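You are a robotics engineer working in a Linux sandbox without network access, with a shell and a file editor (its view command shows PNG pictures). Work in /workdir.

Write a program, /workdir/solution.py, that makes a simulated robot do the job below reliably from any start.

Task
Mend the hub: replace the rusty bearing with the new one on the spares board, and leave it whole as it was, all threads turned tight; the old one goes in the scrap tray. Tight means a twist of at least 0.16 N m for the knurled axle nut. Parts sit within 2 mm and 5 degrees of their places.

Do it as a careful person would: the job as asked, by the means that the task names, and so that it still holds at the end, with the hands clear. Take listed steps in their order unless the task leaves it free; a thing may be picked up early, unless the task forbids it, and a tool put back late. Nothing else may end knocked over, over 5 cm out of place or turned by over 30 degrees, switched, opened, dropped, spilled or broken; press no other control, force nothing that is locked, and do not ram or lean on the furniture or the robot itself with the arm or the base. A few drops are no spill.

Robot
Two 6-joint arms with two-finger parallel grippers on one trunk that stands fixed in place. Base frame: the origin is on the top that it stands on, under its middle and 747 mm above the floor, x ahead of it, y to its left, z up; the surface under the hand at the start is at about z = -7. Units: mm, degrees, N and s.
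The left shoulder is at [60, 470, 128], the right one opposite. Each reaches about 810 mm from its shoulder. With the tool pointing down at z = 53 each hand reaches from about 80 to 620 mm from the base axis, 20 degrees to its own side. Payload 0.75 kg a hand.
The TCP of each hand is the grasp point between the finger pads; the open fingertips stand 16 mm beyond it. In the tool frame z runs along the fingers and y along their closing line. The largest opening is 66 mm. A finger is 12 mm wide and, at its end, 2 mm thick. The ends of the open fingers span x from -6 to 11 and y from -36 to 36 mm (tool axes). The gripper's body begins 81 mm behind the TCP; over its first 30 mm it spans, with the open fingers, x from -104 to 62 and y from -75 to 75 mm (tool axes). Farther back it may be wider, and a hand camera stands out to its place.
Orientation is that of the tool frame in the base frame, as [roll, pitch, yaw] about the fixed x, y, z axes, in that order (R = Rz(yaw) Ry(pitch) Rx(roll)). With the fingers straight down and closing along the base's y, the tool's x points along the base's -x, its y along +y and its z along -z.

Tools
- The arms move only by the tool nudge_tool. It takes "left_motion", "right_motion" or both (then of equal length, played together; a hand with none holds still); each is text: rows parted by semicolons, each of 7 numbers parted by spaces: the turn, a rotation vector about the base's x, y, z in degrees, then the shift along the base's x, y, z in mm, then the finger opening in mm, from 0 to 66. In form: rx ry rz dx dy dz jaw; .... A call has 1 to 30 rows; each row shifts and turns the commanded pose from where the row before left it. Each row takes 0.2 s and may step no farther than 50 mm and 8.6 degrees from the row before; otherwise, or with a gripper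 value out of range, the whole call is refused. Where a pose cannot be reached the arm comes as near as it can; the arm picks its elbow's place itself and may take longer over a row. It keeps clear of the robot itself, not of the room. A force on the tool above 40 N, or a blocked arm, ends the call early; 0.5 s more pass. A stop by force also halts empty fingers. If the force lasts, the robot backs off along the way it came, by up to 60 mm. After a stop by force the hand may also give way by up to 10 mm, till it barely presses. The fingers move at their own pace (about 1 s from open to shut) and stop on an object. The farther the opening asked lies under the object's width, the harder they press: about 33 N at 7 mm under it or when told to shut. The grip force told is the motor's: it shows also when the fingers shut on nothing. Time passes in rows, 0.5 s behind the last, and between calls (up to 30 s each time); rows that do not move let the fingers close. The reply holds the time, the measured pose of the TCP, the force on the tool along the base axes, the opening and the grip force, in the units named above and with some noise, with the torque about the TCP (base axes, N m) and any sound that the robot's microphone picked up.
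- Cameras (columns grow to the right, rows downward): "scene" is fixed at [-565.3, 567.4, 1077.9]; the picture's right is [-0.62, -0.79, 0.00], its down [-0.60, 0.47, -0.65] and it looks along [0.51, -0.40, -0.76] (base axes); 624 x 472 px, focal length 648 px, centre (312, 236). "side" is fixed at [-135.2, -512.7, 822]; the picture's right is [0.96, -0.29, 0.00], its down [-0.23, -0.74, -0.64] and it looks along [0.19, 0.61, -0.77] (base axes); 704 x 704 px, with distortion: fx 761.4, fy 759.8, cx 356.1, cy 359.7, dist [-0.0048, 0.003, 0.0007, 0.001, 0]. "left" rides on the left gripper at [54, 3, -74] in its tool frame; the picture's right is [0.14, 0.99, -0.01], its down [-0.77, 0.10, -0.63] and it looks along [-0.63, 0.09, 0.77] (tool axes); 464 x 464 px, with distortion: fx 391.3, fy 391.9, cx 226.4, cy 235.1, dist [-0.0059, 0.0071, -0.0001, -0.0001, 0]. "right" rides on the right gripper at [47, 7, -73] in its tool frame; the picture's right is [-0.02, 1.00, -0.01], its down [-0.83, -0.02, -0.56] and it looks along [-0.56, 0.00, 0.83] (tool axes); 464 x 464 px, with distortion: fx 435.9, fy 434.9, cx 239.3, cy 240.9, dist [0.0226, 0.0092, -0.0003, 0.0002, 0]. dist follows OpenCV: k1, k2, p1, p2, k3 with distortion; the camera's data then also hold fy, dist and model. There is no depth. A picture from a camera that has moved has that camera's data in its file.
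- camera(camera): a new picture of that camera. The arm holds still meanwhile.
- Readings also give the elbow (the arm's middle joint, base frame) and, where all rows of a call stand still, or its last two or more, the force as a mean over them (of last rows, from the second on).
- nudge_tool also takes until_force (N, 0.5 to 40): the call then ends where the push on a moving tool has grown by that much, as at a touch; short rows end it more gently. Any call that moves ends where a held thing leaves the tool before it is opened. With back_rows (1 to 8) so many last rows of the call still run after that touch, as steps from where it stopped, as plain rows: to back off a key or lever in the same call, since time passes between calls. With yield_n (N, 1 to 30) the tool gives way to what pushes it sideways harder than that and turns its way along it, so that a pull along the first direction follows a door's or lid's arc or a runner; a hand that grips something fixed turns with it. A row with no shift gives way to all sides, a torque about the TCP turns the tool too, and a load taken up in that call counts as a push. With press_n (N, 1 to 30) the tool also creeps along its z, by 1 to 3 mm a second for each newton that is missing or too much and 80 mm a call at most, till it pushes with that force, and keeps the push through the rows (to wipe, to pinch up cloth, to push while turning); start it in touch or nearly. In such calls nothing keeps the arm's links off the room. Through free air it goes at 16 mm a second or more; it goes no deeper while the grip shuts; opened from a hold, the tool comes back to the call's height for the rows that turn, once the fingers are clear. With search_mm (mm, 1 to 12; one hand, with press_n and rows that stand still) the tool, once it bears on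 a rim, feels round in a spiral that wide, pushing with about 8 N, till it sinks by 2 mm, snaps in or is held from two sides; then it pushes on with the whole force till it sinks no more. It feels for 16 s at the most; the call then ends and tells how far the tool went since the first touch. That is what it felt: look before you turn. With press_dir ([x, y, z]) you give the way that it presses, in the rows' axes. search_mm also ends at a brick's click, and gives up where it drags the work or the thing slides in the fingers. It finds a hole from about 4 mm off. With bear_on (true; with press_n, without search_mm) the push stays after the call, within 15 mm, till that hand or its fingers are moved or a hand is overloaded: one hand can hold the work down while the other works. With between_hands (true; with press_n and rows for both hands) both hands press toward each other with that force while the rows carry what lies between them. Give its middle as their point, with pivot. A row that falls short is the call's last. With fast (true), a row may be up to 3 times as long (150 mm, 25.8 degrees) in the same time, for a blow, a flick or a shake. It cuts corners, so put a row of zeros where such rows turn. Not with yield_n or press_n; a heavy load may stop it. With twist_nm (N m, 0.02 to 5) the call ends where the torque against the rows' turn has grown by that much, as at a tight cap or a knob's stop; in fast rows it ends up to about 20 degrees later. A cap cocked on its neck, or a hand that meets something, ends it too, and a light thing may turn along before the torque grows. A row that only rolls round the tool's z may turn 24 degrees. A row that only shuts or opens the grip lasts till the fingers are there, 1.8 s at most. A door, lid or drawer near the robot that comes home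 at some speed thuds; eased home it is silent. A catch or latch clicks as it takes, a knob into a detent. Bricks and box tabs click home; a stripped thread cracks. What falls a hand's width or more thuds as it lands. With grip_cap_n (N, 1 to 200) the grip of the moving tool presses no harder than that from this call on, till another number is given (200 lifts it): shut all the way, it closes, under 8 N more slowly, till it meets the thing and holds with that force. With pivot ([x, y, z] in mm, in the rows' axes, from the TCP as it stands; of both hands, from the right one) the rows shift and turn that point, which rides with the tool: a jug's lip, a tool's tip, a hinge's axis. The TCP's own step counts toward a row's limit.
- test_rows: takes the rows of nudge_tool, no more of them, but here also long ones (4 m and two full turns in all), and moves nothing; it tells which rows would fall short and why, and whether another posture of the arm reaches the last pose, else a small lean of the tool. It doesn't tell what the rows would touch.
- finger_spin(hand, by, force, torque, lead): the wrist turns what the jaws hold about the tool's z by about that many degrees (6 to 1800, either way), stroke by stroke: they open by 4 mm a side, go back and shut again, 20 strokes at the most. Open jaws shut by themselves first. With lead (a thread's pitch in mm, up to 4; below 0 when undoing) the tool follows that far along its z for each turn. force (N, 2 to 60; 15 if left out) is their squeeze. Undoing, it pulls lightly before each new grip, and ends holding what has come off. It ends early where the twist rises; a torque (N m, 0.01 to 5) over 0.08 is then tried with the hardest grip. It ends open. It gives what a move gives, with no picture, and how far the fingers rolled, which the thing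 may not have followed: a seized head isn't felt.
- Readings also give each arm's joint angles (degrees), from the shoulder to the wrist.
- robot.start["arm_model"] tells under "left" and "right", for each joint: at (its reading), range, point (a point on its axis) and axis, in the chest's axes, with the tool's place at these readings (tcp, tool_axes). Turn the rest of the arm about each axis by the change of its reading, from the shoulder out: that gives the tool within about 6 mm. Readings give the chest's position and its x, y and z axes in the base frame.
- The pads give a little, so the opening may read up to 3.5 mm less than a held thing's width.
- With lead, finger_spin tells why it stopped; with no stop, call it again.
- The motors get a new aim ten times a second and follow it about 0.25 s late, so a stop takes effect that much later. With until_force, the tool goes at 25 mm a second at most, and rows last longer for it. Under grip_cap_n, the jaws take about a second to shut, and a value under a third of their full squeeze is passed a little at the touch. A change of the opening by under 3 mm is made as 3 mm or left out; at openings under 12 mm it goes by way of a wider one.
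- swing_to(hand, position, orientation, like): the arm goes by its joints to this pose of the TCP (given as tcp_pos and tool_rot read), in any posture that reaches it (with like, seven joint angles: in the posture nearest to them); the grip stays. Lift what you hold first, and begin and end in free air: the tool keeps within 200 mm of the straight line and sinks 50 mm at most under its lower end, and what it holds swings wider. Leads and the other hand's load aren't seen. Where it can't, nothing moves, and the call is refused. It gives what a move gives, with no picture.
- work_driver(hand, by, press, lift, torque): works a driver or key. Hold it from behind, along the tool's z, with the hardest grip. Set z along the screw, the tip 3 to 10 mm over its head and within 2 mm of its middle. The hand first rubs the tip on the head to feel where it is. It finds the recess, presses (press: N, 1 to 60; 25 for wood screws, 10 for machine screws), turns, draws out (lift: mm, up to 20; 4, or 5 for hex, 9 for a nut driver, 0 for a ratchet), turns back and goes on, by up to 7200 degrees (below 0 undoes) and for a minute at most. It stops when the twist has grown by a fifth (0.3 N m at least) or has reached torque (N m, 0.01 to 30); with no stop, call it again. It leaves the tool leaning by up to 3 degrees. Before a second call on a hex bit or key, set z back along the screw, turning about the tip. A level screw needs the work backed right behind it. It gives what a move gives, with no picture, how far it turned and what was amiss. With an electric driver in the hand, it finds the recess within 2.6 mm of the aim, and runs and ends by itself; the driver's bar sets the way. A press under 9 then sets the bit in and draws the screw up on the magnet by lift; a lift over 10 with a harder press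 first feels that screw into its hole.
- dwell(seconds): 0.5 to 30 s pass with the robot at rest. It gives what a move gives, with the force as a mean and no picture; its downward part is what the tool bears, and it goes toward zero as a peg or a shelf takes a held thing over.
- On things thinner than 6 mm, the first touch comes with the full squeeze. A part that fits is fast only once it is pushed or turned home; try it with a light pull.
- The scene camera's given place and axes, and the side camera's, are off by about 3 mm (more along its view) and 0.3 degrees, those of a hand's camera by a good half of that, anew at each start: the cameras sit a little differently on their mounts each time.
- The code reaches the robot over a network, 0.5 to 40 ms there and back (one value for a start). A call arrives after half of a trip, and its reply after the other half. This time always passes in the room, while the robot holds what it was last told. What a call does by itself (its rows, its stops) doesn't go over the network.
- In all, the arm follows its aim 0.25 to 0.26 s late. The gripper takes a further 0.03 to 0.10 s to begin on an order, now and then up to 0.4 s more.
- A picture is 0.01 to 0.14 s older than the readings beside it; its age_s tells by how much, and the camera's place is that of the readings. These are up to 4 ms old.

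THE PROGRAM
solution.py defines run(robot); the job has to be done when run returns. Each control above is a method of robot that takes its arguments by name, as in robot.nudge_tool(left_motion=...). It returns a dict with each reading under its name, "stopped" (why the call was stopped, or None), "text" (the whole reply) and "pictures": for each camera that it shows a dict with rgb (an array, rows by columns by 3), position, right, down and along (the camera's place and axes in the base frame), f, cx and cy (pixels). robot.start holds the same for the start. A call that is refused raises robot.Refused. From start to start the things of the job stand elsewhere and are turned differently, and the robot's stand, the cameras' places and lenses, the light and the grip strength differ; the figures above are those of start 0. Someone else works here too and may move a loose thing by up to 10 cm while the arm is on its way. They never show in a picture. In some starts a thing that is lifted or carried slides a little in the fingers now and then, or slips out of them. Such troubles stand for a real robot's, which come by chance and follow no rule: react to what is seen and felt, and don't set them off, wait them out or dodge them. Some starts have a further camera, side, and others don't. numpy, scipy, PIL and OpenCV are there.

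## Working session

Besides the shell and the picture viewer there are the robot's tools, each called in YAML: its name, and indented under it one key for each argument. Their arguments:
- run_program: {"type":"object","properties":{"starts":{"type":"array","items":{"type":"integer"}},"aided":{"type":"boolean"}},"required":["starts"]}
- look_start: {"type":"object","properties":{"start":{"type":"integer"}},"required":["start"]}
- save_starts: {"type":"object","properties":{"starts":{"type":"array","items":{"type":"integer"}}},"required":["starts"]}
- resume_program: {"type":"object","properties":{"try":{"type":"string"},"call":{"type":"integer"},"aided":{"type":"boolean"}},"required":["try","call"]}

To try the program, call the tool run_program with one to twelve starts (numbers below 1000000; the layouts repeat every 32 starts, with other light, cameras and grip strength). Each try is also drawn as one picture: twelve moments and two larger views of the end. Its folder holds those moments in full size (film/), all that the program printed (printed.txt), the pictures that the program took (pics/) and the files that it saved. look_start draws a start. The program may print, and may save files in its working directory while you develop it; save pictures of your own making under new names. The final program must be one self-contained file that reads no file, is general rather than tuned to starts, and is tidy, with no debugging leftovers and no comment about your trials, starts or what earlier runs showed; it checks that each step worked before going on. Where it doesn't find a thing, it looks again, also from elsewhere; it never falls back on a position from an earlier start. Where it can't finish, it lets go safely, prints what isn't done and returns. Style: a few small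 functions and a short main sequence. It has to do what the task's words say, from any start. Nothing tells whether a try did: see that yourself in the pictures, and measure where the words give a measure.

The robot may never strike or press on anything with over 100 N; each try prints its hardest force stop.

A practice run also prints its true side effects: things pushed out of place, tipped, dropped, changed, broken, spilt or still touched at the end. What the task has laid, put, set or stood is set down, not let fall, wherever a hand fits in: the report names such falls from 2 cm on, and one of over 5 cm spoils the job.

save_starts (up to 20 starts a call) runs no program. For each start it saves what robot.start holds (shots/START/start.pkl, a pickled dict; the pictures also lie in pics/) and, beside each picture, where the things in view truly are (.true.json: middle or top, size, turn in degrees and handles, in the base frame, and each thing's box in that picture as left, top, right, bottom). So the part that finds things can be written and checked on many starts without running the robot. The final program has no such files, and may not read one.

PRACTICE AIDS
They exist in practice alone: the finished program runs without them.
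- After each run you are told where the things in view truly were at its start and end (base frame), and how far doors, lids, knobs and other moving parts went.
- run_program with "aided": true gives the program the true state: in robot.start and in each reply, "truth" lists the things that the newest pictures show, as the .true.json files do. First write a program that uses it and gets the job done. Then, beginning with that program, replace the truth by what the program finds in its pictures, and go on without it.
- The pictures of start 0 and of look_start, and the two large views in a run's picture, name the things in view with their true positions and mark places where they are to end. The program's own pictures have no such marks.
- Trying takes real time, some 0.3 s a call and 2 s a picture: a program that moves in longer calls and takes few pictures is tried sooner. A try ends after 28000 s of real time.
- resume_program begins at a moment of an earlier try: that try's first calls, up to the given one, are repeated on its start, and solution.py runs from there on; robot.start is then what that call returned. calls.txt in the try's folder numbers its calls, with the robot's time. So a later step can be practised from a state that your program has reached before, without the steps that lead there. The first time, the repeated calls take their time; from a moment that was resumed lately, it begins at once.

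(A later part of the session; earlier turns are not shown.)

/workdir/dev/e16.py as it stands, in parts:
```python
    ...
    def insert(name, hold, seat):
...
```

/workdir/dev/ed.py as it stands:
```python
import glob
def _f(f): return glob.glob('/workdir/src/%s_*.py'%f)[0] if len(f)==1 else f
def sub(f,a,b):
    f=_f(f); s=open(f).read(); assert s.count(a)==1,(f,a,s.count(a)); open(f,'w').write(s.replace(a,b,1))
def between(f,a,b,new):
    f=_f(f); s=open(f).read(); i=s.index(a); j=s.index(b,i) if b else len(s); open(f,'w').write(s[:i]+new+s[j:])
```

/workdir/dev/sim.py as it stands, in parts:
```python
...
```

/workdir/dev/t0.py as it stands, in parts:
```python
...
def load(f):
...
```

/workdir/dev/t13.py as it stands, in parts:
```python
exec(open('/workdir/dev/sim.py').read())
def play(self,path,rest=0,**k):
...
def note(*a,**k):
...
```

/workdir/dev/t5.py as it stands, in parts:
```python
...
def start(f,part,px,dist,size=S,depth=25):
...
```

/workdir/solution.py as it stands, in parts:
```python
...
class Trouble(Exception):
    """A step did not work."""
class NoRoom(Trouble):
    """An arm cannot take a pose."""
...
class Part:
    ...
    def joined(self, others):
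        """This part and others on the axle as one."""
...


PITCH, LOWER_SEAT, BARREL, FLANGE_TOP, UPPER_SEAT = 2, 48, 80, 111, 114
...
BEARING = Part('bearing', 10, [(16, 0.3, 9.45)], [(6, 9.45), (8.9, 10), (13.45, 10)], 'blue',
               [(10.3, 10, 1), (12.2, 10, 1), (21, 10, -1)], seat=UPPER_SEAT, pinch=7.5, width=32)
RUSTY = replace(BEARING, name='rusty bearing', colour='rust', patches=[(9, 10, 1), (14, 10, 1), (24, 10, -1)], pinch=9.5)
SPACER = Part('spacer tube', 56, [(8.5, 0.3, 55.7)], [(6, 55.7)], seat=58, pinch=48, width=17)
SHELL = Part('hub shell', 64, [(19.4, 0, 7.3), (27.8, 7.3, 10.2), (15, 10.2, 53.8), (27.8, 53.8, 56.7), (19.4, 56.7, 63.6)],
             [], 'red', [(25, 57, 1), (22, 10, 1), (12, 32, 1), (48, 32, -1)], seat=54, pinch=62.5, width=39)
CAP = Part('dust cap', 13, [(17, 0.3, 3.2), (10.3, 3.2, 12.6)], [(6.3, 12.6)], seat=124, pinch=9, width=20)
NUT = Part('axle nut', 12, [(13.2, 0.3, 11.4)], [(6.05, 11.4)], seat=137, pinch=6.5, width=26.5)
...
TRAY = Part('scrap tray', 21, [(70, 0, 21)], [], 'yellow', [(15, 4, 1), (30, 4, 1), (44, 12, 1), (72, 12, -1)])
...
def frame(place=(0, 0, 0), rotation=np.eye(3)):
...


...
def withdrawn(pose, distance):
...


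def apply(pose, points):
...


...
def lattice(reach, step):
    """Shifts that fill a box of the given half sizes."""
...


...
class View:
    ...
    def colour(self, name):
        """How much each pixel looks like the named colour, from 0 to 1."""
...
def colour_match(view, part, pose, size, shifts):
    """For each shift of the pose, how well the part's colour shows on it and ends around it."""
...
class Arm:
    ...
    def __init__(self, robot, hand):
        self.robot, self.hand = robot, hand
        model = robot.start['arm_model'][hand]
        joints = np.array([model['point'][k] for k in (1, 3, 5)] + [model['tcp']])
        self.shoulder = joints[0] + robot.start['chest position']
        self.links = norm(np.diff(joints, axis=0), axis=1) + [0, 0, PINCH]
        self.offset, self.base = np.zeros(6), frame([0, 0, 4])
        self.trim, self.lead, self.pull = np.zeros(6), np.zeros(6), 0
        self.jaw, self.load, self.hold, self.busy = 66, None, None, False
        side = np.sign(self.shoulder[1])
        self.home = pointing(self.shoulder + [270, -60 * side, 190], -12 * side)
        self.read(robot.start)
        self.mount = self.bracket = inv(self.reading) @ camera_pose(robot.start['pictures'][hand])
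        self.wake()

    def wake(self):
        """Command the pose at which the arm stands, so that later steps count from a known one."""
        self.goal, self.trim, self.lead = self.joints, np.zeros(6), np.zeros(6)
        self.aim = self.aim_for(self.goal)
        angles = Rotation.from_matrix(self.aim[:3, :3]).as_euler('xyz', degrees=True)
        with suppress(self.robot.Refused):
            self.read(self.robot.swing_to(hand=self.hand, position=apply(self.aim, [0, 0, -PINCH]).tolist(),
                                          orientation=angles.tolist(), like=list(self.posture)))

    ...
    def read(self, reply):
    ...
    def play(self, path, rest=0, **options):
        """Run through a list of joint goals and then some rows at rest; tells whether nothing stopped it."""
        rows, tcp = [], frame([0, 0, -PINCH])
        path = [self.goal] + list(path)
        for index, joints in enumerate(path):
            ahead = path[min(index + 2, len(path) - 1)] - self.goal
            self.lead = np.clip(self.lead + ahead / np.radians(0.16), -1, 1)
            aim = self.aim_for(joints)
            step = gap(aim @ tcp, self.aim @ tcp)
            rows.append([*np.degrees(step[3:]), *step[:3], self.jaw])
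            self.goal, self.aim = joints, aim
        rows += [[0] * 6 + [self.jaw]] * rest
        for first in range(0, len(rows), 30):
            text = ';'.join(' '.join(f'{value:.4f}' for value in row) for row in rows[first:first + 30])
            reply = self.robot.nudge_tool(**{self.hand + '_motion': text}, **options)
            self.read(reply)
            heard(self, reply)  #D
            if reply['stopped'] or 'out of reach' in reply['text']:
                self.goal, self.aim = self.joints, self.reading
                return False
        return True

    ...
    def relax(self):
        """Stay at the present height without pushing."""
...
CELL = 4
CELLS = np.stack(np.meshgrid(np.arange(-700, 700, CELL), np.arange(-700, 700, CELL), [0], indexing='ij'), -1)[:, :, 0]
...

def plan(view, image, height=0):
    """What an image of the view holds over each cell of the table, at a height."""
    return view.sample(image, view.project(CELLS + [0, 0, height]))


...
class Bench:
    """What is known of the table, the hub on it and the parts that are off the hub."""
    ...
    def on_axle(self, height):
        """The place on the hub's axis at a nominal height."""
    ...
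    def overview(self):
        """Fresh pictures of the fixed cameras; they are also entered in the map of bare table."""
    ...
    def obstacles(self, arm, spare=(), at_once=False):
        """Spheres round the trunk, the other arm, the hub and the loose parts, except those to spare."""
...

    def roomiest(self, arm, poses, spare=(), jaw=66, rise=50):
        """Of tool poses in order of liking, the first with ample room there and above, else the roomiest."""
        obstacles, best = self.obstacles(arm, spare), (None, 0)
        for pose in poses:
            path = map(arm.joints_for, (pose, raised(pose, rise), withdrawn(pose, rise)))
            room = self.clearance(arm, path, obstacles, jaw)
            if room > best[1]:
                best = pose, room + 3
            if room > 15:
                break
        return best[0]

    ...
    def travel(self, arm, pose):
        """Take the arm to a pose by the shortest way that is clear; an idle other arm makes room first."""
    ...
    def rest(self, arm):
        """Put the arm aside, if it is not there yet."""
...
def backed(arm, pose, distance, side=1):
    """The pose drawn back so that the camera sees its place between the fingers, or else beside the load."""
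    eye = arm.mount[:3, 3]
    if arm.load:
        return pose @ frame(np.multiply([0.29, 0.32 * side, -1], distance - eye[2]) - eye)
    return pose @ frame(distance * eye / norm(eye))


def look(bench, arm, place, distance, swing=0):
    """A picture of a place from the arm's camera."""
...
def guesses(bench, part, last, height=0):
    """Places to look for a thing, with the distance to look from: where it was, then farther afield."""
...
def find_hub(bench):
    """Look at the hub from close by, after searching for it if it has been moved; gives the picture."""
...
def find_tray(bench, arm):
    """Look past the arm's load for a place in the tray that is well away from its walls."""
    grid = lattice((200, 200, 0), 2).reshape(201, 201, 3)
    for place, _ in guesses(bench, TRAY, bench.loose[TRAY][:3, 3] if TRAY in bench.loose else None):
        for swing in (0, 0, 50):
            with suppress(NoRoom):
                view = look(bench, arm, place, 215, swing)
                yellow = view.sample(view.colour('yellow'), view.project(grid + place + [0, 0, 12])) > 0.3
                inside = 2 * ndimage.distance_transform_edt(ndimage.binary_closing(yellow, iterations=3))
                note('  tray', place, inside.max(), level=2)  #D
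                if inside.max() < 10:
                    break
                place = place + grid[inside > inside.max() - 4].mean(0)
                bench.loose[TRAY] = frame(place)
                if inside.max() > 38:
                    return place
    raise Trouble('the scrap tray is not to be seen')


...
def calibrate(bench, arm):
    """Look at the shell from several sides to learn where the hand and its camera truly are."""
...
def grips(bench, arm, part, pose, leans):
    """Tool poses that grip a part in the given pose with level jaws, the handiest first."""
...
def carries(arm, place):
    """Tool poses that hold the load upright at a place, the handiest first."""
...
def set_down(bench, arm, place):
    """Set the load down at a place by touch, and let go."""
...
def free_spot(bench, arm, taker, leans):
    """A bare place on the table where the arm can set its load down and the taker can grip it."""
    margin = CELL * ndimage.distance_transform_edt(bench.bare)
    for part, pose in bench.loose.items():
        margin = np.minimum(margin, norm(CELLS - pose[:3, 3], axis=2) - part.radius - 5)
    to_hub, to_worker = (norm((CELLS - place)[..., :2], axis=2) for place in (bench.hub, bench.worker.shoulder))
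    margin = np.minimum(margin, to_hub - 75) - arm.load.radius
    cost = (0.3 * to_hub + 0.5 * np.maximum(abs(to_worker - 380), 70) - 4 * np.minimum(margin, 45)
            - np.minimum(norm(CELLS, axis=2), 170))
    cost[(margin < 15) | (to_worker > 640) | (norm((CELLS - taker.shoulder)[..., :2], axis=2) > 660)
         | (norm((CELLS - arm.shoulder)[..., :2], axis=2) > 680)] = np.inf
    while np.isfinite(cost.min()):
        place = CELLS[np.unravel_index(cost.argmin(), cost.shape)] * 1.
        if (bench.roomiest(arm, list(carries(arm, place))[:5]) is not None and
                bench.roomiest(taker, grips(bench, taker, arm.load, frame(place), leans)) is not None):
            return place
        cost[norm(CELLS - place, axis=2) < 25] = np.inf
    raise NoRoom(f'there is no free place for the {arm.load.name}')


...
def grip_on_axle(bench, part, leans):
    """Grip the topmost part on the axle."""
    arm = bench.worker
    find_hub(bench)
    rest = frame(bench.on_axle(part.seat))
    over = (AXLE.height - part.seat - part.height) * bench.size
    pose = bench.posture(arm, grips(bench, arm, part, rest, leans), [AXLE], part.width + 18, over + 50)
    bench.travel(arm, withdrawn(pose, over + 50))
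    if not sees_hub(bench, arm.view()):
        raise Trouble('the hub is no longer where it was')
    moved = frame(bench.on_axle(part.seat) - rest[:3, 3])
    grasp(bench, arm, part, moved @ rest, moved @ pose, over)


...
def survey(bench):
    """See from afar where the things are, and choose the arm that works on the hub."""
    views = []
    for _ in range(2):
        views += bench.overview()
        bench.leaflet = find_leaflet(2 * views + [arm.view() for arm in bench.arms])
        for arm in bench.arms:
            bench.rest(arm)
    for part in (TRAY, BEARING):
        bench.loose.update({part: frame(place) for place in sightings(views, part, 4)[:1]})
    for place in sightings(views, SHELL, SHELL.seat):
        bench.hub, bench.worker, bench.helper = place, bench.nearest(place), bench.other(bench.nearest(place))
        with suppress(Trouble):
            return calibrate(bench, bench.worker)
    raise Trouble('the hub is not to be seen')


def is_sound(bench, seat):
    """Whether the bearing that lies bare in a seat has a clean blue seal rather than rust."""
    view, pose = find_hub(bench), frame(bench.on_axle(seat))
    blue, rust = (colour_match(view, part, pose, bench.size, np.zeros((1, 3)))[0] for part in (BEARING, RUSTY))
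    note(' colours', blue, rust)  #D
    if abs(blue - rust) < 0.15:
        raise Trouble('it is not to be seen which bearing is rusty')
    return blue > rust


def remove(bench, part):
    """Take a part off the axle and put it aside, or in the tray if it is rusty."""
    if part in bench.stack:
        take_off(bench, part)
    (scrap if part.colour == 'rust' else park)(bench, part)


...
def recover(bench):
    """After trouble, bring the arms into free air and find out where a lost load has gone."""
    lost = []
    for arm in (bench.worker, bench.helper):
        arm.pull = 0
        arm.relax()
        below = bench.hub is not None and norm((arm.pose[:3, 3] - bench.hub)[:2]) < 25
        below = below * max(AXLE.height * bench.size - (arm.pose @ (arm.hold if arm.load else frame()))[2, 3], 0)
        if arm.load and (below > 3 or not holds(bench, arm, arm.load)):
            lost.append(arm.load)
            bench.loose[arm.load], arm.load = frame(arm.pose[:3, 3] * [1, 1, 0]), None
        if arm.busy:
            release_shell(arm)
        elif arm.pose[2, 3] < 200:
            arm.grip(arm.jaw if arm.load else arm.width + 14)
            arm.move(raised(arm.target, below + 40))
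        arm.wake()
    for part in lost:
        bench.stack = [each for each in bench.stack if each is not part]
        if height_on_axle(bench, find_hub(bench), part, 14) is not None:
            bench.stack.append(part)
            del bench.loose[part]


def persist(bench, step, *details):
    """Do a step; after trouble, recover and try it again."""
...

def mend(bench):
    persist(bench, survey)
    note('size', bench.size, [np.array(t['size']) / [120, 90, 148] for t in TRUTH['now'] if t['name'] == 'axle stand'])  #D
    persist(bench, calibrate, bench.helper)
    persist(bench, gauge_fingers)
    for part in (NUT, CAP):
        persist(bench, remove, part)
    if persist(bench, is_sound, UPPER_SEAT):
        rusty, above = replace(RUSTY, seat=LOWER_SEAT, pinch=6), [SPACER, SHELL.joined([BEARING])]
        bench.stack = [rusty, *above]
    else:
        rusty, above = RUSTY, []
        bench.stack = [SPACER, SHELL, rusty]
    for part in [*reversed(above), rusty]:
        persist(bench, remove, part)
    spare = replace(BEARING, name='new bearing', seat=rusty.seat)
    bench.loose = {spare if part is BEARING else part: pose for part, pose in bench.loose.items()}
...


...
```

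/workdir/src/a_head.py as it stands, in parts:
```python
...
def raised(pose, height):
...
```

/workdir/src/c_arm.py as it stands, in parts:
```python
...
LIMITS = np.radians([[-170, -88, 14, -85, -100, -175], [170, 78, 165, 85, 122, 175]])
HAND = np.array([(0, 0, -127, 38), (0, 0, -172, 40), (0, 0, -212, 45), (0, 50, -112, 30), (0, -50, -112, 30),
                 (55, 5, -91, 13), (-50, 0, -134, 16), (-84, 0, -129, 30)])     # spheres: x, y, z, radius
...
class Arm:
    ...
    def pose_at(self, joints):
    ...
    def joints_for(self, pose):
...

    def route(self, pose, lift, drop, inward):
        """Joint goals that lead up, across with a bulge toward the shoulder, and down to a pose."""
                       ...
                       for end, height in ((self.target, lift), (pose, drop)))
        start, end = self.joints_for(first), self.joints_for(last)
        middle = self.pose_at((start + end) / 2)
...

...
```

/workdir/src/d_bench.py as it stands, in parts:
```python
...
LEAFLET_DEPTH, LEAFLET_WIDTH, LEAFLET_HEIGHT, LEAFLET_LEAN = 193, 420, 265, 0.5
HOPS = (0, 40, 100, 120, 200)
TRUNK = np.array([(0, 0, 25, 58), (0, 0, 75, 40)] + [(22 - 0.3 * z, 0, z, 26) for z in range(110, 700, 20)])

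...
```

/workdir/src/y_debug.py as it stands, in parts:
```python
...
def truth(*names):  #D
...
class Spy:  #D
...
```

```bash
cd /workdir && cat > tmp/p7.py <<'E'
import sys; sys.path.insert(0,'/workdir/dev')
from ed import *
sub('a',"(24, 10, -1)], pinch=9.5)","(24, 10, -1)])")
sub('c',"""            rows.append([*np.degrees(step[3:]), *step[:3], self.jaw])
""","""            count = 1 if options.get('fast') else int(max(norm(step[:3]) / 45, norm(step[3:]) / 0.14)) + 1
            rows += [[*np.degrees(step[3:] / count), *step[:3] / count, self.jaw]] * count
""")
sub('d',"def roomiest(self, arm, poses, spare=(), jaw=66, rise=50):","def roomiest(self, arm, poses, spare=(), jaw=66, rise=50, least=0):")
sub('d',"obstacles, best = self.obstacles(arm, spare), (None, 0)","obstacles, best = self.obstacles(arm, spare), (None, least)")
between('f',"    margin = CELL * ndimage","    raise NoRoom(f'there is no free",'''    margin = np.min([CELL * ndimage.distance_transform_edt(bench.bare), distances(bench.hub) - 75,
                     *(distances(pose[:3, 3]) - part.radius - 5 for part, pose in bench.loose.items())], axis=0)
    cost = 0.3 * distances(bench.hub) - 4 * np.minimum(margin - arm.load.radius, 45) - np.minimum(distances(0), 170)
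    for shoulder in (arm.shoulder, taker.shoulder):
        behind_trunk = (CELLS[..., 0] < 80) & (CELLS[..., 1] * np.sign(shoulder[1]) < 110)
        cost += 0.25 * np.maximum(abs(distances(shoulder) - 380), 70)
        cost[(margin < arm.load.radius + 12) | (distances(shoulder) > 670) | behind_trunk] = np.inf
    while np.isfinite(cost.min()):
        place = CELLS.reshape(-1, 3)[cost.argmin()] * 1.
        options = (arm, carries(arm, place)), (taker, grips(bench, taker, arm.load, frame(place), leans))
        if all(bench.roomiest(each, list(poses)[:5], least=14) is not None for each, poses in options):
            return place
        cost[distances(place) < 20] = np.inf
''')
sub('d',"def plan(view",'''def distances(place):
    return norm((CELLS - place)[..., :2], axis=2)


def plan(view''')
between('e',"    grid = lattice((200, 200, 0), 2)","    raise Trouble('the scrap tray",'''    for place, _ in guesses(bench, TRAY, bench.loose[TRAY][:3, 3] if TRAY in bench.loose else None):
        yellow = np.zeros_like(bench.bare)
        for swing in (0, 60, -60):
            with suppress(NoRoom):
                view = look(bench, arm, place, 215, swing)
                yellow |= (plan(view, view.colour('yellow'), 12) > 0.3) & (distances(place) < 200)
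                inside = CELL * ndimage.distance_transform_edt(ndimage.binary_closing(yellow, iterations=2))
                note('  tray', place, inside.max(), level=2)  #D
                if inside.max() < 12:
                    break
                place = CELLS[inside > inside.max() - 5].mean(0)
                bench.loose[TRAY] = frame(place)
                if inside.max() > 38:
                    return place
''')
sub('e',"[0.29, 0.32 * side, -1]","[0.33, 0.32 * side, -1]")
sub('g',"    bench.travel(arm, withdrawn(pose, over + 50))\n","    bench.travel(arm, withdrawn(pose, over + 50) @ frame([leans[0], 0, 0]))\n")
between('z',"def is_sound","def remove",'''def calibrate_helper(bench):
    calibrate(bench, bench.helper)


def inspect_bearings(bench):
    """See whether the upper bearing has rust or a clean blue seal; gives the steps that follow from that."""
    view, pose = find_hub(bench), frame(bench.on_axle(UPPER_SEAT))
    blue, rust = (colour_match(view, part, pose, bench.size, np.zeros((1, 3)))[0] for part in (BEARING, RUSTY))
    note(' colours', blue, rust)  #D
    if abs(blue - rust) < 0.15:
        raise Trouble('it is not to be seen which bearing is rusty')
    if blue > rust:
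        below, rusty, above = [], replace(RUSTY, seat=LOWER_SEAT, pinch=6), [SPACER, SHELL.joined([BEARING])]
    else:
        below, rusty, above = [SPACER, SHELL], RUSTY, []
    spare = replace(BEARING, name='new bearing', seat=rusty.seat)
    bench.stack = [*below, rusty, *above]
    bench.loose = {spare if part is BEARING else part: pose for part, pose in bench.loose.items()}
    return [(remove, part) for part in [*reversed(above), rusty]] + [(mount, part) for part in [spare, *above]]


''')
sub('z',"""    lost = []
    for arm in (bench.worker, bench.helper):
        arm.pull = 0
        arm.relax()
""","""    lost = []
    for arm in bench.arms:
        arm.wake()
    for arm in (bench.worker, bench.helper):
""")
sub('c',"self.goal, self.trim, self.lead = self.joints, np.zeros(6), np.zeros(6)","self.goal, self.trim, self.lead, self.pull = self.joints, np.zeros(6), np.zeros(6), 0")
sub('c',"        self.trim, self.lead, self.pull = np.zeros(6), np.zeros(6), 0\n        self.jaw,","        self.jaw,")
sub('z',"elif arm.pose[2, 3] < 200:","elif below or arm.pose[2, 3] < 100:")
between('z',"def mend(bench)",None,'''def withdraw(bench):
    """Set down whatever is still held, and take the hands out of the way."""
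    with suppress(Trouble):
        recover(bench)
    for arm in bench.arms:
        with suppress(Trouble):
            if arm.load:
                set_down(bench, arm, free_spot(bench, arm, arm, (0,)))
            if not arm.busy:
                bench.rest(arm)


def run(robot):
    robot = Spy(robot)  #D
    bench = Bench(robot) if not RESUME else None  #D
    bench = Bench(robot)  #R
    steps = [(survey,), (calibrate_helper,), (gauge_fingers,),
             (remove, NUT), (remove, CAP), (inspect_bearings,), (mount, CAP), (mount, NUT)]
    if RESUME: bench, steps = restore(robot)  #D
    try:
        while steps:
            keep(bench, steps)  #D
            steps[:1] = persist(bench, *steps[0]) or []
        print('The hub is mended, and the rusty bearing is in the scrap tray.')
    except Trouble as trouble:
        undone = [' '.join([step.__name__, *(part.name for part in parts)]) for step, *parts in steps]
        print(f'Stopped because {trouble}. Not done: {", ".join(undone)}.')
    except Exception: note(traceback.format_exc()[-1200:]); print('CRASH'); return  #D
    withdraw(bench)
    bench.overview(); note('END', truth('stand', 'bear', 'shell', 'cap', 'nut', 'spacer'))  #D
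''')
sub('z',"            return calibrate(bench, bench.worker)\n","""            calibrate(bench, bench.worker)
            note('size %.3f' % bench.size, [round(t['size'][2] / 148, 3) for t in TRUTH['now'] if t['name'] == 'axle stand'], 'leaflet', [apply(inv(bench.leaflet), t['centre'])[:2] - [97, 0] for t in TRUTH['now'] if t['name'] == 'hub leaflet'])  #D
            return
""")
open('/workdir/src/y_debug.py','a').write('''RESUME = None  #D
def keep(bench, steps):  #D
    names = {id(v): k for k, v in globals().items() if isinstance(v, (Part, type, type(keep))) and k not in ('Rotation',)}  #D
    class P(pickle.Pickler):  #D
        def persistent_id(self, o): return 'robot' if o is bench.robot else names.get(id(o))  #D
    with open('state%d.pkl' % STATE['n'], 'wb') as f: P(f).dump((bench, steps, STATE['n'], list(bench.robot.start['pictures'])))  #D
def restore(robot):  #D
    class U(pickle.Unpickler):  #D
        def persistent_load(self, k): return robot if k == 'robot' else globals()[k]  #D
    import io, zlib  #D
    bench, steps, STATE['n'], cams = U(io.BytesIO(zlib.decompress(RESUME))).load(); robot.start = dict(pictures=cams)  #D
    if 'experiment' in globals(): steps = experiment(bench, steps)  #D
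    return bench, steps  #D
''')
open('/workdir/dev/build.py','w').write('''# usage: build.py [STATE.pkl [EXTRA.py]] | build.py final
import sys,glob,zlib,re,py_compile
L=''.join(open(f).read() for f in sorted(glob.glob('/workdir/src/*.py'))).split('\\n')
if sys.argv[1:]==['final']:
    s=re.sub(r'\\n{4,}','\\n\\n\\n','\\n'.join(l[:-4] if l.endswith('  #R') else l for l in L if not l.endswith('#D')))
else:
    s='\\n'.join(l for l in L if not l.endswith('#R'))
    if sys.argv[1:] and sys.argv[1]!='-': s+='RESUME = %r\\n'%zlib.compress(open(sys.argv[1],'rb').read())
    if sys.argv[2:]: s+=open(sys.argv[2]).read()
open('/workdir/solution.py','w').write(s); py_compile.compile('/workdir/solution.py',doraise=True)
''')
open('/workdir/dev/log.sh','w').write('''# usage: log.sh RUNGLOB [grep-regex [file [width]]]
cd /workdir; for d in runs/$1; do echo "== ${d#runs/}"; grep -E "${2:-.}" $d/${3:-dbg}.txt | tr -d "',[]" | tr -s ' ' | cut -c1-${4:-170}; done
''')
E
python3 tmp/p7.py; python3 dev/t13.py 'range(32)' | grep 'arm\|free'; python3 dev/t13.py '0,1,7,31'
```

```text
0 [124 -10] [ 168 -136] [  88 -144] [  0 -39   0] 31 31 30.0 13 the left arm finds no clear way -7/34
31 [ 169 -123] [300 -96] [  36 -164] [  0 -26   0] 34 the left arm finds no clear way -23/34
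    why left 12/27 -7 [-54. -10. 121.   0.  29.  -0.] [276. 175. 171.] ball 12 [176.  56. 324.  30.] 102 wrist 116
0 [124 -10] [ 168 -136] [  88 -144] [  0 -39   0] 31 31 30.0 13 the left arm finds no clear way -7/34
1 [188  82] [ 80 160] [332 236] [  0 -31   0] 34 34 -15.0 12
    why right 10/26 1 [ 59. -10. 125.   0.  18.   0.] [ 249. -150.  160.] ball 12 [169. -67. 323.  30.] 70 wrist 108
7 [118   0] [196 108] [160 180] [  0 -40   0] 27 27 -30.0 14 1/34
    why left 17/38 -23 [-46.  -4.  97.   0.  52.  -0.] [338. 182. 248.] ball 1 [ 60. 470. 140.  55.] 193 wrist 169
31 [ 169 -123] [300 -96] [  36 -164] [  0 -26   0] 34 the left arm finds no clear way -23/34
```

```bash
cd /workdir && cat > tmp/p8.py <<'E'
import sys; sys.path.insert(0,'/workdir/dev')
from ed import *
between('c',"    def route(","        start, end = self.joints_for(first)",'''    def above(self, pose, height):
        """The pose raised by a height; for the greatest, the home pose swung to its side."""
        if height < HOPS[-1]:
            return raised(pose, height)
        return self.pose_at(np.r_[self.joints_for(pose)[0], self.joints_for(self.home)[1:]])

    def route(self, pose, lift, drop, inward):
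        """Joint goals that lead up, across with a bulge toward the shoulder, and down to a pose."""
        first, last = self.above(self.target, lift), self.above(pose, drop)
''')
sub('d',"HOPS = (0, 40, 100, 120, 200)\n","")
sub('c',"HAND = np","HOPS = (0, 40, 100, 180, 200)                               # how high a way across the table may rise\nHAND = np")
E
python3 tmp/p8.py; python3 dev/t13.py 'range(32)' | grep '/\|arm'; python3 dev/build.py
```

```text
    why left 14/27 -7 [-54. -10. 121.   0.  29.  -0.] [276. 175. 171.] ball 2 [ 60. 470. 140.  55.] 156 wrist 116
0 [124 -10] [ 168 -136] [  88 -144] [  0 -39   0] 31 the left arm finds no clear way -7/34
    why right 15/26 1 [ 59. -10. 125.   0.  18.   0.] [ 249. -150.  160.] ball 15 [118.   0. 104.  32.] 140 wrist 108
    why right 9/25 1 [ 59. -10. 125.   0.  18.   0.] [ 249. -150.  160.] ball 12 [169. -67. 323.  30.] 70 wrist 108
7 [118   0] [196 108] [160 180] [  0 -40   0] 27 27 -30.0 14 1/34 1/34
    why right 0/22 -21 [ 62.  51.   7.   0. 123.  62.] [287. -35. 269.] ball 16 [132.  46. 144.  20.] 182 wrist 384
13 [132  46] [240 124] [ 24 168] [  0 -35   0] 27 27 60.0 16 -21/-21
    why left 0/22 -4 [-62.  48.  13.   0. 120. -62.] [286.  41. 272.] ball 9 [ 291. -149.  385.   30.] 78 wrist 379
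18 [142 -26] [ 204 -144] [  88 -152] [  0 -36   0] 39 39 -60.0 16 -4/-4
22 [139 -29] [  52 -160] [ -28 -168] [  0 -37   0] 35 35 -60.0 15 11/34
26 [236  90] [108 132] [300 260] [  0 -27   0] 43 43 0.0 17 11/11
30 [104 110] [236  92] [-20 172] [-54 -35  37] 28 28 30.0 18 9/34 9/34
```

run_program:
  starts: [0,1,2,6]
  aided: true

```text
start 0: the program ran to its end; ended at 656 s after 507 calls; force stops 0; side effects: none; picture: runs/031_start0/film.png
truly, at the start (base frame, mm): axle stand middle [124.0, -10.0, 66.0], turned -114.0 degrees; bearing middle [26.0, -232.0, 6.0], turned -92.0 degrees; hub shell middle [124.0, -10.0, 78.0], turned -114.0 degrees; bearing middle [124.0, -10.0, 110.0], turned -114.0 degrees; dust cap middle [124.0, -10.0, 122.0], turned -114.0 degrees; knurled axle nut middle [124.0, -10.0, 138.0], turned 176.0 degrees; scrap tray top [31.0, 247.0, -4.0], turned 138.0 degrees; hub leaflet middle [358.0, -44.0, 125.0], turned -74.0 degrees; orange t-shirt middle [358.0, 458.0, 25.0], its own corners (two of the hem, then the upper outer ends) [[348.0, 544.0, -6.0], [362.0, 466.0, -6.0], [257.0, 415.0, -6.0], [435.0, 511.0, -6.0]], the middle of its top edge [325.0, 370.0, -5.0], 21% lying open; scrap tray middle [31.0, 247.0, 3.0], turned -42.0 degrees; spares board middle [49.0, -253.0, -3.0], turned -74.0 degrees
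truly, at the end (base frame, mm): axle stand middle [120.0, -11.0, 66.0], turned -110.0 degrees; bearing middle [242.0, -215.0, -3.0], turned -135.0 degrees; spacer tube middle [162.0, -182.0, 20.0], turned -120.0 degrees; hub shell middle [-46.0, -158.0, 24.0], turned -83.0 degrees; bearing middle [-46.0, -158.0, 57.0], turned -83.0 degrees; dust cap middle [207.0, -118.0, -1.0], turned -123.0 degrees; knurled axle nut middle [99.0, -140.0, -2.0], turned -122.0 degrees; rusty bearing middle [31.0, 251.0, 1.0], turned -113.0 degrees; scrap tray top [26.0, 248.0, -4.0], turned 138.0 degrees; orange t-shirt middle [358.0, 458.0, 25.0], its own corners (two of the hem, then the upper outer ends) [[348.0, 544.0, -6.0], [362.0, 466.0, -6.0], [257.0, 415.0, -6.0], [435.0, 511.0, -6.0]], the middle of its top edge [325.0, 370.0, -5.0], 21% lying open; hub leaflet middle [358.0, -44.0, 125.0], turned -74.0 degrees
Stopped because the right arm has no room or reach. Not done: mount new bearing, mount spacer tube, mount hub shell, mount dust cap, mount axle nut.

start 1: the program ran to its end; ended at 624 s after 469 calls; force stops 0; side effects: none; picture: runs/031_start1/film.png
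truly, at the start (base frame, mm): axle stand middle [188.0, 82.0, 68.0], turned -145.0 degrees; hub shell middle [188.0, 82.0, 79.0], turned -145.0 degrees; bearing middle [67.0, -260.0, 9.0], turned 52.0 degrees; dust cap middle [188.0, 82.0, 122.0], turned -145.0 degrees; knurled axle nut middle [188.0, 82.0, 136.0], turned 67.0 degrees; rusty bearing middle [188.0, 82.0, 111.0], turned -145.0 degrees; scrap tray top [180.0, 251.0, 0.0], turned 84.0 degrees; hub leaflet middle [397.0, -95.0, 129.0], turned -89.0 degrees; scrap tray middle [180.0, 251.0, 7.0], turned -96.0 degrees; orange t-shirt middle [525.0, 384.0, 29.0], its own corners (two of the hem, then the upper outer ends) [[532.0, 470.0, -2.0], [531.0, 391.0, -2.0], [417.0, 363.0, -3.0], [611.0, 421.0, -3.0]], the middle of its top edge [475.0, 304.0, -2.0], 21% lying open; spares board middle [37.0, -245.0, 1.0], turned -66.0 degrees
truly, at the end (base frame, mm): axle stand middle [188.0, 81.0, 68.0], turned -145.0 degrees; hub shell middle [188.0, 81.0, 79.0], turned -140.0 degrees; bearing middle [-4.0, 165.0, 1.0], turned 104.0 degrees; dust cap middle [328.0, 192.0, 3.0], turned -136.0 degrees; knurled axle nut middle [74.0, 152.0, 2.0], turned 28.0 degrees; rusty bearing middle [193.0, 251.0, 5.0], turned -145.0 degrees; scrap tray top [180.0, 250.0, 0.0], turned 84.0 degrees; orange t-shirt middle [525.0, 384.0, 29.0], its own corners (two of the hem, then the upper outer ends) [[532.0, 470.0, -2.0], [531.0, 391.0, -2.0], [417.0, 363.0, -3.0], [611.0, 421.0, -3.0]], the middle of its top edge [475.0, 304.0, -2.0], 21% lying open; scrap tray middle [180.0, 250.0, 7.0], turned -96.0 degrees; hub leaflet middle [411.0, -97.0, 129.0], turned -92.0 degrees
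Stopped because the left arm has no room or reach. Not done: mount new bearing, mount dust cap, mount axle nut.

start 2: the program ran to its end; ended at 663 s after 528 calls; force stops 0; side effects: none; picture: runs/031_start2/film.png
truly, at the start (base frame, mm): axle stand middle [181.0, -166.0, 67.0], turned -102.0 degrees; bearing middle [181.0, -310.0, 11.0], turned 158.0 degrees; hub shell middle [181.0, -166.0, 78.0], turned -102.0 degrees; bearing middle [181.0, -166.0, 109.0], turned -102.0 degrees; dust cap middle [181.0, -166.0, 120.0], turned -102.0 degrees; knurled axle nut middle [181.0, -166.0, 132.0], turned -102.0 degrees; scrap tray top [88.0, 135.0, 2.0], turned 100.0 degrees; orange t-shirt middle [295.0, 445.0, 30.0], its own corners (two of the hem, then the upper outer ends) [[259.0, 523.0, 0.0], [297.0, 454.0, 0.0], [212.0, 373.0, -1.0], [352.0, 519.0, -1.0]], the middle of its top edge [291.0, 351.0, 0.0], 21% lying open; spares board middle [217.0, -305.0, 2.0], turned -55.0 degrees
truly, at the end (base frame, mm): axle stand middle [181.0, -166.0, 67.0], turned -102.0 degrees; bearing middle [-23.0, -173.0, 3.0], turned -150.0 degrees; spacer tube middle [302.0, -207.0, 24.0], turned -123.0 degrees; hub shell middle [351.0, -317.0, 28.0], turned -157.0 degrees; bearing middle [351.0, -317.0, 59.0], turned -157.0 degrees; dust cap middle [174.0, -27.0, 4.0], turned -96.0 degrees; knurled axle nut middle [291.0, -87.0, 4.0], turned 165.0 degrees; rusty bearing middle [114.0, 132.0, 7.0], turned -129.0 degrees; scrap tray top [95.0, 131.0, 2.0], turned 99.0 degrees; orange t-shirt middle [295.0, 445.0, 30.0], its own corners (two of the hem, then the upper outer ends) [[259.0, 523.0, 0.0], [297.0, 454.0, 0.0], [212.0, 373.0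, -1.0], [352.0, 519.0, -1.0]], the middle of its top edge [291.0, 351.0, 0.0], 21% lying open; spares board middle [217.0, -305.0, 2.0], turned -55.0 degrees
Stopped because the right arm has no room or reach. Not done: mount new bearing, mount spacer tube, mount hub shell, mount dust cap, mount axle nut.

start 6: the program ran to its end; ended at 652 s after 493 calls; force stops 0; side effects: none; picture: runs/031_start6/film.png
truly, at the start (base frame, mm): axle stand middle [178.0, -79.0, 79.0], turned -111.0 degrees; hub shell middle [178.0, -79.0, 92.0], turned -111.0 degrees; bearing middle [199.0, -321.0, 13.0], turned 72.0 degrees; dust cap middle [178.0, -79.0, 140.0], turned -111.0 degrees; knurled axle nut middle [178.0, -79.0, 157.0], turned 128.0 degrees; rusty bearing middle [178.0, -79.0, 127.0], turned -111.0 degrees; scrap tray top [118.0, 199.0, 3.0], turned 58.0 degrees; orange t-shirt middle [438.0, 413.0, 32.0], its own corners (two of the hem, then the upper outer ends) [[417.0, 497.0, 1.0], [441.0, 421.0, 1.0], [342.0, 359.0, 1.0], [508.0, 475.0, 1.0]], the middle of its top edge [415.0, 322.0, 2.0], 21% lying open; spares board middle [185.0, -297.0, 3.0], turned -113.0 degrees
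truly, at the end (base frame, mm): axle stand middle [178.0, -78.0, 79.0], turned -111.0 degrees; spacer tube middle [178.0, -78.0, 92.0], turned -102.0 degrees; hub shell middle [178.0, -78.0, 92.0], turned -100.0 degrees; bearing middle [324.0, -208.0, 5.0], turned 70.0 degrees; dust cap middle [336.0, -124.0, 7.0], turned -130.0 degrees; knurled axle nut middle [68.0, -156.0, 6.0], turned 101.0 degrees; rusty bearing middle [107.0, 206.0, 9.0], turned -109.0 degrees; scrap tray top [115.0, 198.0, 3.0], turned 58.0 degrees; orange t-shirt middle [438.0, 413.0, 32.0], its own corners (two of the hem, then the upper outer ends) [[417.0, 497.0, 1.0], [441.0, 421.0, 1.0], [342.0, 359.0, 1.0], [508.0, 475.0, 1.0]], the middle of its top edge [415.0, 322.0, 2.0], 21% lying open; spares board middle [185.0, -297.0, 3.0], turned -113.0 degrees; scrap tray middle [115.0, 198.0, 10.0], turned -122.0 degrees
Stopped because the right arm has no room or reach. Not done: mount new bearing, mount dust cap, mount axle nut.
```

```bash
cd /workdir; bash dev/log.sh '031*' | grep -v "STEP \(surv\|cal\|gau\|insp\)\| set \|colours"
```

```text
== 031_start0
24/38 size 0.986 0.993 leaflet array( -1.14 -20.38)
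59/104 gauge 0.1294211941131067 46.1
60/106 STEP remove axle nut (axle st 124 -10 66 0) (knurled 124 -10 138 0)
158/232 STEP remove dust cap (axle st 120 -11 66 0) (dust ca 120 -11 122 0)
204/285 STEP remove hub shell (axle st 120 -11 66 0) (hub she 120 -11 78 0)
268/358 STEP remove spacer tube (axle st 120 -11 66 0)
329/432 STEP remove rusty bearing (axle st 120 -11 66 0) (bearing 26 -232 6 0) (bearing -46 -158 57 0)
442/578 STEP mount new bearing (axle st 120 -11 66 0) (bearing 26 -232 6 0) (bearing -46 -158 57 0) (rusty b 31 251 1 0)
459/606 TROUBLE the right arm has no room or reach | mount:1342 slide_on:1111 over_axle:1081 posture:606
466/612 STEP mount new bearing (axle st 120 -11 66 0) (bearing 26 -236 87 1) (bearing -46 -158 57 0) (rusty b 31 251 1 0)
466/612 TROUBLE the right arm has no room or reach | mount:1342 slide_on:1111 over_axle:1081 posture:606
473/619 STEP mount new bearing (axle st 120 -11 66 0) (bearing 26 -237 126 1) (bearing -46 -158 57 0) (rusty b 31 251 1 0)
473/619 TROUBLE the right arm has no room or reach | mount:1342 slide_on:1111 over_axle:1081 posture:606
477/622 STEP mount new bearing (axle st 120 -11 66 0) (bearing 26 -237 126 1) (bearing -46 -158 57 0) (rusty b 31 251 1 0)
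477/622 TROUBLE the right arm has no room or reach | mount:1342 slide_on:1111 over_axle:1081 posture:606
507/656 END (axle st 120 -11 66 0) (bearing 242 -215 -3 0) (spacer 162 -182 20 0) (hub she -46 -158 24 0) (bearing -46 -158 57 0) (dust ca 207 -118 -1 0) (knurled 99 -140
== 031_start1
24/38 size 0.958 0.966 leaflet array(-23.18 -0.73)
61/96 gauge -1.6009706199978382 44.9
62/99 STEP remove axle nut (axle st 188 82 68 0) (knurled 188 82 136 0)
184/253 STEP remove dust cap (axle st 188 82 68 0) (dust ca 188 81 122 0)
233/310 STEP remove rusty bearing (axle st 188 82 68 0) (bearing 67 -260 9 0) (rusty b 188 81 111 0)
238/323 helper sees 2.62 0. 0.06 78.56 25.44 116.8 -0.04 -31.5 -0.69
241/329 helper holds 27.8 -0.64 -0.09 -1.05 (axle st 188 82 68 0)
311/413 STEP mount new bearing (axle st 188 81 68 0) (bearing 188 81 48 0) (bearing 67 -260 9 0) (rusty b 193 251 5 0)
362/491 TROUBLE the new bearing is no longer where it was | mount:1342 slide_on:1111 over_axle:1076 fetch:961 pick_up:908
369/498 STEP mount new bearing (axle st 188 81 68 0) (bearing 188 81 48 0) (bearing 229 -108 1 0) (rusty b 193 251 5 0)
426/577 TROUBLE the left arm has no room or reach | mount:1342 slide_on:1111 over_axle:1081 posture:606
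433/583 STEP mount new bearing (axle st 188 81 68 0) (bearing 188 81 48 0) (bearing 164 -54 81 0) (rusty b 193 251 5 0)
433/583 TROUBLE the left arm has no room or reach | mount:1342 slide_on:1111 over_axle:1081 posture:606
440/590 STEP mount new bearing (axle st 188 81 68 0) (bearing 188 81 48 0) (bearing 163 -54 123 0) (rusty b 193 251 5 0)
440/590 TROUBLE the left arm has no room or reach | mount:1342 slide_on:1111 over_axle:1081 posture:606
469/624 END (axle st 188 81 68 0) (bearing 188 81 48 0) (hub she 188 81 79 0) (bearing -4 165 1 0) (dust ca 328 192 3 0) (knurled 74 152 2 0) (rusty b 193 251 5 0)
== 031_start2
24/33 size 0.938 0.932 leaflet array(-2. 6.)
55/87 gauge 3.5403631010472907 43.9
56/89 STEP remove axle nut (axle st 181 -166 67 0) (knurled 181 -166 132 0)
185/255 STEP remove dust cap (axle st 181 -166 67 0) (dust ca 181 -166 120 0)
237/314 STEP remove hub shell (axle st 181 -166 67 0) (hub she 181 -166 78 0)
255/333 TROUBLE the fingers missed the hub shell | remove:1335 take_off:1064 grip_on_axle:1011 grasp:874
262/341 STEP remove hub shell (axle st 181 -166 67 0) (hub she 180 -166 78 0)
322/410 STEP remove spacer tube (axle st 181 -166 67 0)
380/480 STEP remove rusty bearing (axle st 181 -166 67 0) (bearing 181 -310 11 0) (bearing 351 -317 59 0)
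465/587 STEP mount new bearing (axle st 181 -166 67 0) (bearing 181 -310 11 0) (bearing 351 -317 59 0) (rusty b 114 132 7 0)
481/611 TROUBLE the right arm has no room or reach | mount:1342 slide_on:1111 over_axle:1081 posture:606
488/618 STEP mount new bearing (axle st 181 -166 67 0) (bearing 180 -310 94 1) (bearing 351 -317 59 0)
488/618 TROUBLE the right arm has no room or reach | mount:1342 slide_on:1111 over_axle:1081 posture:606
495/624 STEP mount new bearing (axle st 181 -166 67 0) (bearing 179 -310 133 0) (bearing 351 -317 59 0)
495/624 TROUBLE the right arm has no room or reach | mount:1342 slide_on:1111 over_axle:1081 posture:606
499/628 STEP mount new bearing (axle st 181 -166 67 0) (bearing 179 -310 133 0) (bearing 351 -317 59 0)
499/628 TROUBLE the right arm has no room or reach | mount:1342 slide_on:1111 over_axle:1081 posture:606
528/663 END (axle st 181 -166 67 0) (bearing -23 -173 3 0) (spacer 302 -207 24 0) (hub she 351 -317 28 0) (bearing 351 -317 59 0) (dust ca 174 -27 4 0) (knurled 291 -87 4
== 031_start6
24/33 size 1.083 1.081 leaflet array(-5.93 -5.31)
56/85 gauge 2.2408745131273378 51.1
57/88 STEP remove axle nut (axle st 178 -79 79 0) (knurled 178 -79 157 0)
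170/231 STEP remove dust cap (axle st 178 -79 79 0) (dust ca 178 -78 140 0)
223/291 STEP remove rusty bearing (axle st 178 -79 79 0) (bearing 199 -321 13 0) (rusty b 178 -78 128 0)
228/304 helper sees 3.2 1.28 0.63 -80.32 22.81 117.79 -2.99 -30.62 1.43
231/310 helper holds 29.6 -0.33 -0.2 -0.02 (axle st 178 -79 79 0)
269/350 ! right stopped in row 1 (right hand): the held thing left the tool; the commanded pose is now the measured one 181.62 -80.67 138.85 1.7 3.1 1.4
269/350 TROUBLE the rusty bearing sticks on the axle | remove:1335 take_off:1067 lift_clear:996
282/370 STEP remove rusty bearing (axle st 178 -78 79 0) (bearing 178 -78 57 0) (bearing 199 -321 13 0) (rusty b 178 -78 128 1)
287/383 helper sees 2.81 1.28 0.48 -80.53 22.76 118.09 -3.62 -31.16 1.91
290/389 helper holds 28.9 -0.28 -1.12 -0.32 (axle st 178 -78 79 0)
307/411 TROUBLE the fingers missed the rusty bearing | remove:1335 take_off:1064 grip_on_axle:1011 grasp:874
317/422 STEP remove rusty bearing (axle st 178 -78 79 0) (bearing 178 -78 57 0) (bearing 199 -321 13 0) (rusty b 178 -79 128 0)
323/441 helper sees 3.07 1.37 0.83 -80.15 22.87 117.91 -2.83 -31.15 1.36
326/447 helper holds 28.9 -0.58 -0.9 -0.75 (axle st 178 -78 79 0)
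432/579 STEP mount new bearing (axle st 178 -78 79 0) (bearing 199 -321 13 0) (rusty b 107 206 9 0)
449/609 TROUBLE the right arm has no room or reach | mount:1342 slide_on:1111 over_axle:1081 posture:606
456/615 STEP mount new bearing (axle st 178 -78 79 0) (bearing 196 -322 97 0) (rusty b 107 206 9 0)
456/615 TROUBLE the right arm has no room or reach | mount:1342 slide_on:1111 over_axle:1081 posture:606
460/618 STEP mount new bearing (axle st 178 -78 79 0) (bearing 196 -322 97 0) (rusty b 107 206 9 0)
460/618 TROUBLE the right arm has no room or reach | mount:1342 slide_on:1111 over_axle:1081 posture:606
464/621 STEP mount new bearing (axle st 178 -78 79 0) (bearing 196 -322 97 0) (rusty b 107 206 9 0)
464/621 TROUBLE the right arm has no room or reach | mount:1342 slide_on:1111 over_axle:1081 posture:606
493/652 END (axle st 178 -78 79 0) (spacer 178 -78 92 0) (hub she 178 -78 92 0) (bearing 324 -208 5 0) (dust ca 336 -124 7 0) (knurled 68 -156 6 0) (rusty b 107 206 9 0)
```

```bash
cd /workdir && bash dev/log.sh '031_start6' "  pull [0-9]|grasp rusty|  tray" all 120; bash dev/log.sh '031_start[02]' "grasp|  tray|set rusty|loose" all 130;  bash dev/log.sh '031_start1' "  pull [0-9]|set new|loose new|grasp" all 130; sed -n '/^290\//,/^307\//p' runs/031_start6/all.txt | cut -c1-200
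```

```text
== 031_start6
249/332 grasp rusty bearing 33.3 28.1 0.14 -0.19 6.89
252/335 pull 3 -0.06 0.43 -1.14 -0.37 0.31 -0.73 0.0 -0.3 -0.5 -7.4 0.8 -0.3 -0.9 33.3
254/336 pull 6 -0.24 0.4 -1.84 -0.4 0.71 -0.65 0.0 0.8 2.7 -12.2 1.5 -3.0 2.7 33.3
256/338 pull 9 -0.16 0.39 -2.03 -0.34 1.01 -0.63 0.6 -1.4 -4.5 -19.7 1.1 -1.7 8.9 33.3
258/340 pull 12 -0.26 0.39 -2.63 -0.72 1.19 -0.26 0.4 0.7 1.2 -21.4 0.7 -1.4 12.4 32.9
260/342 pull 15 -0.22 -0.07 -1.74 -0.64 1.48 -1.08 3.0 -1.8 -6.2 -25.1 0.6 -1.2 15.8 32.9
262/344 pull 18 -0.29 -0.1 -2.25 -0.76 1.5 -1.21 3.4 0.4 2.7 -23.7 -0.6 -3.0 20.6 32.9
264/346 pull 21 -0.27 -0.12 -2.86 -0.71 1.61 -1.45 3.8 -0.1 5.8 -26.4 1.2 -2.7 22.9 32.9
266/347 pull 24 -0.31 0.18 -2.2 -1.33 3.25 -5.37 9.2 -0.9 3.0 -27.3 1.5 -4.9 25.0 32.6
307/411 grasp rusty bearing 41.1 32.7 -1.98 0.52 5.95
342/468 grasp rusty bearing 32.6 32.9 -0.16 -0.17 8. 
345/470 pull 3 -0.25 -0.13 -1.21 -0.64 -0.8 -0.79 0.1 -0.3 -0.9 -8.1 -0.2 1.5 0.0 32.6
347/472 pull 6 -0.03 -0.05 -1.12 -0.7 -0.69 -0.73 0.9 2.9 8.8 -7.6 0.9 1.7 4.5 32.6
349/473 pull 9 0.04 0.11 -1.85 -0.72 -0.61 0.34 -0.0 0.8 3.2 -14.1 0.7 -3.7 5.8 32.6
351/475 pull 12 -0.28 0.09 -0.83 -0.66 -0.49 0.28 1.8 -1.3 -3.8 -24.9 0.8 -7.9 11.9 32.6
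353/477 pull 15 -0.04 0.05 -1.25 -0.65 -0.51 1.41 1.1 -0.3 4.3 -22.1 1.8 -6.7 15.0 32.6
355/479 pull 18 -0.02 0.12 -1.66 -0.61 -0.37 1.17 1.7 -1.3 0.5 -27.0 3.2 -12.8 19.4 32.6
357/481 pull 21 0.22 0.5 15.29 -0.47 0.83 -1.44 22.1 -3.6 -8.9 -11.9 2.2 -8.6 22.2 32.6
406/549 grasp rusty bearing 32.9 26.4 -1.47 0.16 5.01
410/555 tray 130. 200. 0. 46.647615158762406
== 031_start0
170/246 grasp dust cap 19.5 32.6 1.03 0.24 5.67
221/304 grasp hub shell 37.8 32.7 0.11 0.14 61.69
285/380 grasp spacer tube 16.3 28.0 0.89 0.96 46.64
352/463 grasp rusty bearing 30.4 28.3 3.71 0.16 4.91
396/512 set rusty bearing 149.49 138.81 0. 
403/531 see loose rusty bearing 148.33 138.91 -0.38 0. 0. 0.8 scores 0.8 p45
405/533 see loose rusty bearing 148.7 138.81 -0.54 0. 0. 0.79 scores 0.79 p46
414/543 grasp rusty bearing 30.4 28.7 -0.29 3.52 7.6 
418/549 tray 40. 255. 0. 52.0
437/570 set rusty bearing 33.8 243.29 3.73
442/578 see loose rusty bearing 30.54 244.25 3.99 -0.1 -0. 0.81 scores 0.81 p50
445/590 see loose new bearing 28.42 -237.42 8.03 -0. 0. 0.92 scores 0.92 p51
447/592 see loose new bearing 27.84 -237.37 7.76 0. 0. 0.93 scores 0.93 p52
457/603 grasp new bearing 30.4 29.4 1.66 -0.03 6.4 
== 031_start2
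201/273 grasp dust cap 18.2 28.7 1.86 0.13 6.64
255/333 grasp hub shell 49.7 33.2 1.75 -0.01 55.34
255/333 TROUBLE the fingers missed the hub shell | remove:1335 take_off:1064 grip_on_axle:1011 grasp:874
280/361 grasp hub shell 35.4 29.3 0.65 0.25 58.99
340/432 grasp spacer tube 15.1 29.8 0.24 0.38 44.27
403/514 grasp rusty bearing 28.5 27.8 3.47 -0.33 4.33
428/543 tray 85. 135. 0. 28.284271247461902
430/545 tray 99.65 135.65 0. 33.94112549695428
432/550 tray 100.57 128.86 0. 39.395431207184416
460/580 set rusty bearing 98.73 138.69 5.05
465/587 see loose rusty bearing 103.76 136.37 1.56 -0.1 -0. 0.86 scores 0.86 p52
467/593 see loose new bearing 176.74 -303.8 8.87 0.1 0. 0.9 scores 0.9 p53
469/598 see loose new bearing 177.69 -304.38 9.67 -0. 0. 0.95 scores 0.95 p54
479/609 grasp new bearing 28.1 28.2 -0.84 -0.28 6.11
== 031_start1
198/269 grasp dust cap 18.3 27.6 0.7 1.01 9.01
256/349 grasp rusty bearing 29.6 28.6 0.76 1.02 6.41
259/351 pull 3 -0.42 -1.18 -1.52 -0.28 -0.17 -1.91 -0.3 0.4 -3.2 -3.1 0.6 0.8 0.3 29.6
261/353 pull 6 -0.5 -1.16 -2.22 -0.22 -0.3 -1.93 -0.2 0.4 -1.7 -13.2 2.2 1.5 0.2 29.6
263/355 pull 9 -0.57 -0.95 -2.02 -0.44 -0.37 -1.78 0.6 0.6 -0.1 -17.0 -0.1 4.6 4.8 29.6
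265/357 pull 12 -0.56 -1.45 -2.02 -0.63 -0.78 -1.81 1.5 1.7 -2.4 -19.3 2.7 7.2 7.3 29.6
267/359 pull 15 -0.56 -1.45 -2.82 -0.71 -0.91 -1.86 1.5 2.4 -6.6 -19.4 2.1 9.7 13.7 29.6
269/361 pull 18 -0.19 -1.32 6.9 -1.24 -2.27 -3.76 13.9 -1.0 3.5 -8.6 1.7 9.1 16.0 29.6
315/425 see loose new bearing 73.09 -258.52 7.6 0.1 0. 0.93 scores 0.93 p42
318/434 see loose new bearing 75.03 -258.44 7.58 -0.1 -0.1 0.85 scores 0.85 p43
329/445 grasp new bearing 29.6 30.6 5.07 -1.36 6.24
355/474 set new bearing 168.28 -50.94 -0.83
362/491 see loose new bearing 146.1 -68.27 9.97 0. -0. 0.0 scores 0. -0.1 -0.1 -0.1 -0.1 -0.1 -0.1 p46
371/500 see loose new bearing 228.2 -104.09 -0.73 -0. 0. 0.83 scores 0.83 p47
375/513 see loose new bearing 234.46 -102.77 -1.14 0.1 -0. 0.81 scores 0.81 p48
384/523 grasp new bearing 29.3 28.6 2.86 -2.23 8.12
409/548 set new bearing 167.62 -50.34 -0.52
416/566 see loose new bearing 164.32 -50.96 -1.54 -0. -0. 0.88 scores 0.88 p51
424/575 grasp new bearing 29.3 27.6 -0.83 0.57 6.33
463/614 set new bearing -3.56 168.92 0.2 
290/389  helper holds 28.9 [-0.28 -1.12 -0.32] [('axle st', 178, -78, 79, 0)]
290/389    travel right [ 177.17 -102.04  204.14] [76. 17. 75. -2. 86.  4.] room 46 ends 46 20
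292/394   see hub hub shell [185.25 -79.86  59.15] [-0.3  0.1] 0.6 p42
292/394    travel right [184.73 -79.65 207.5 ] [75. 21. 68. -2. 89. 19.] room 32 ends 32 5
294/396   see hub hub shell [184.44 -79.82  59.15] [ 0.1 -0.1] 0.55 p43
305/409    creep 1 33.3/6 23.3/6 15.2/5 10.5/5 5.9/5 3.9/6 2.5/5 2.5/4 1.9/6 -0.9/4 aim 0.1 [-0.43 -0.17]
307/411  grasp rusty bearing 41.1 32.7 [-1.98  0.52  5.95]
```

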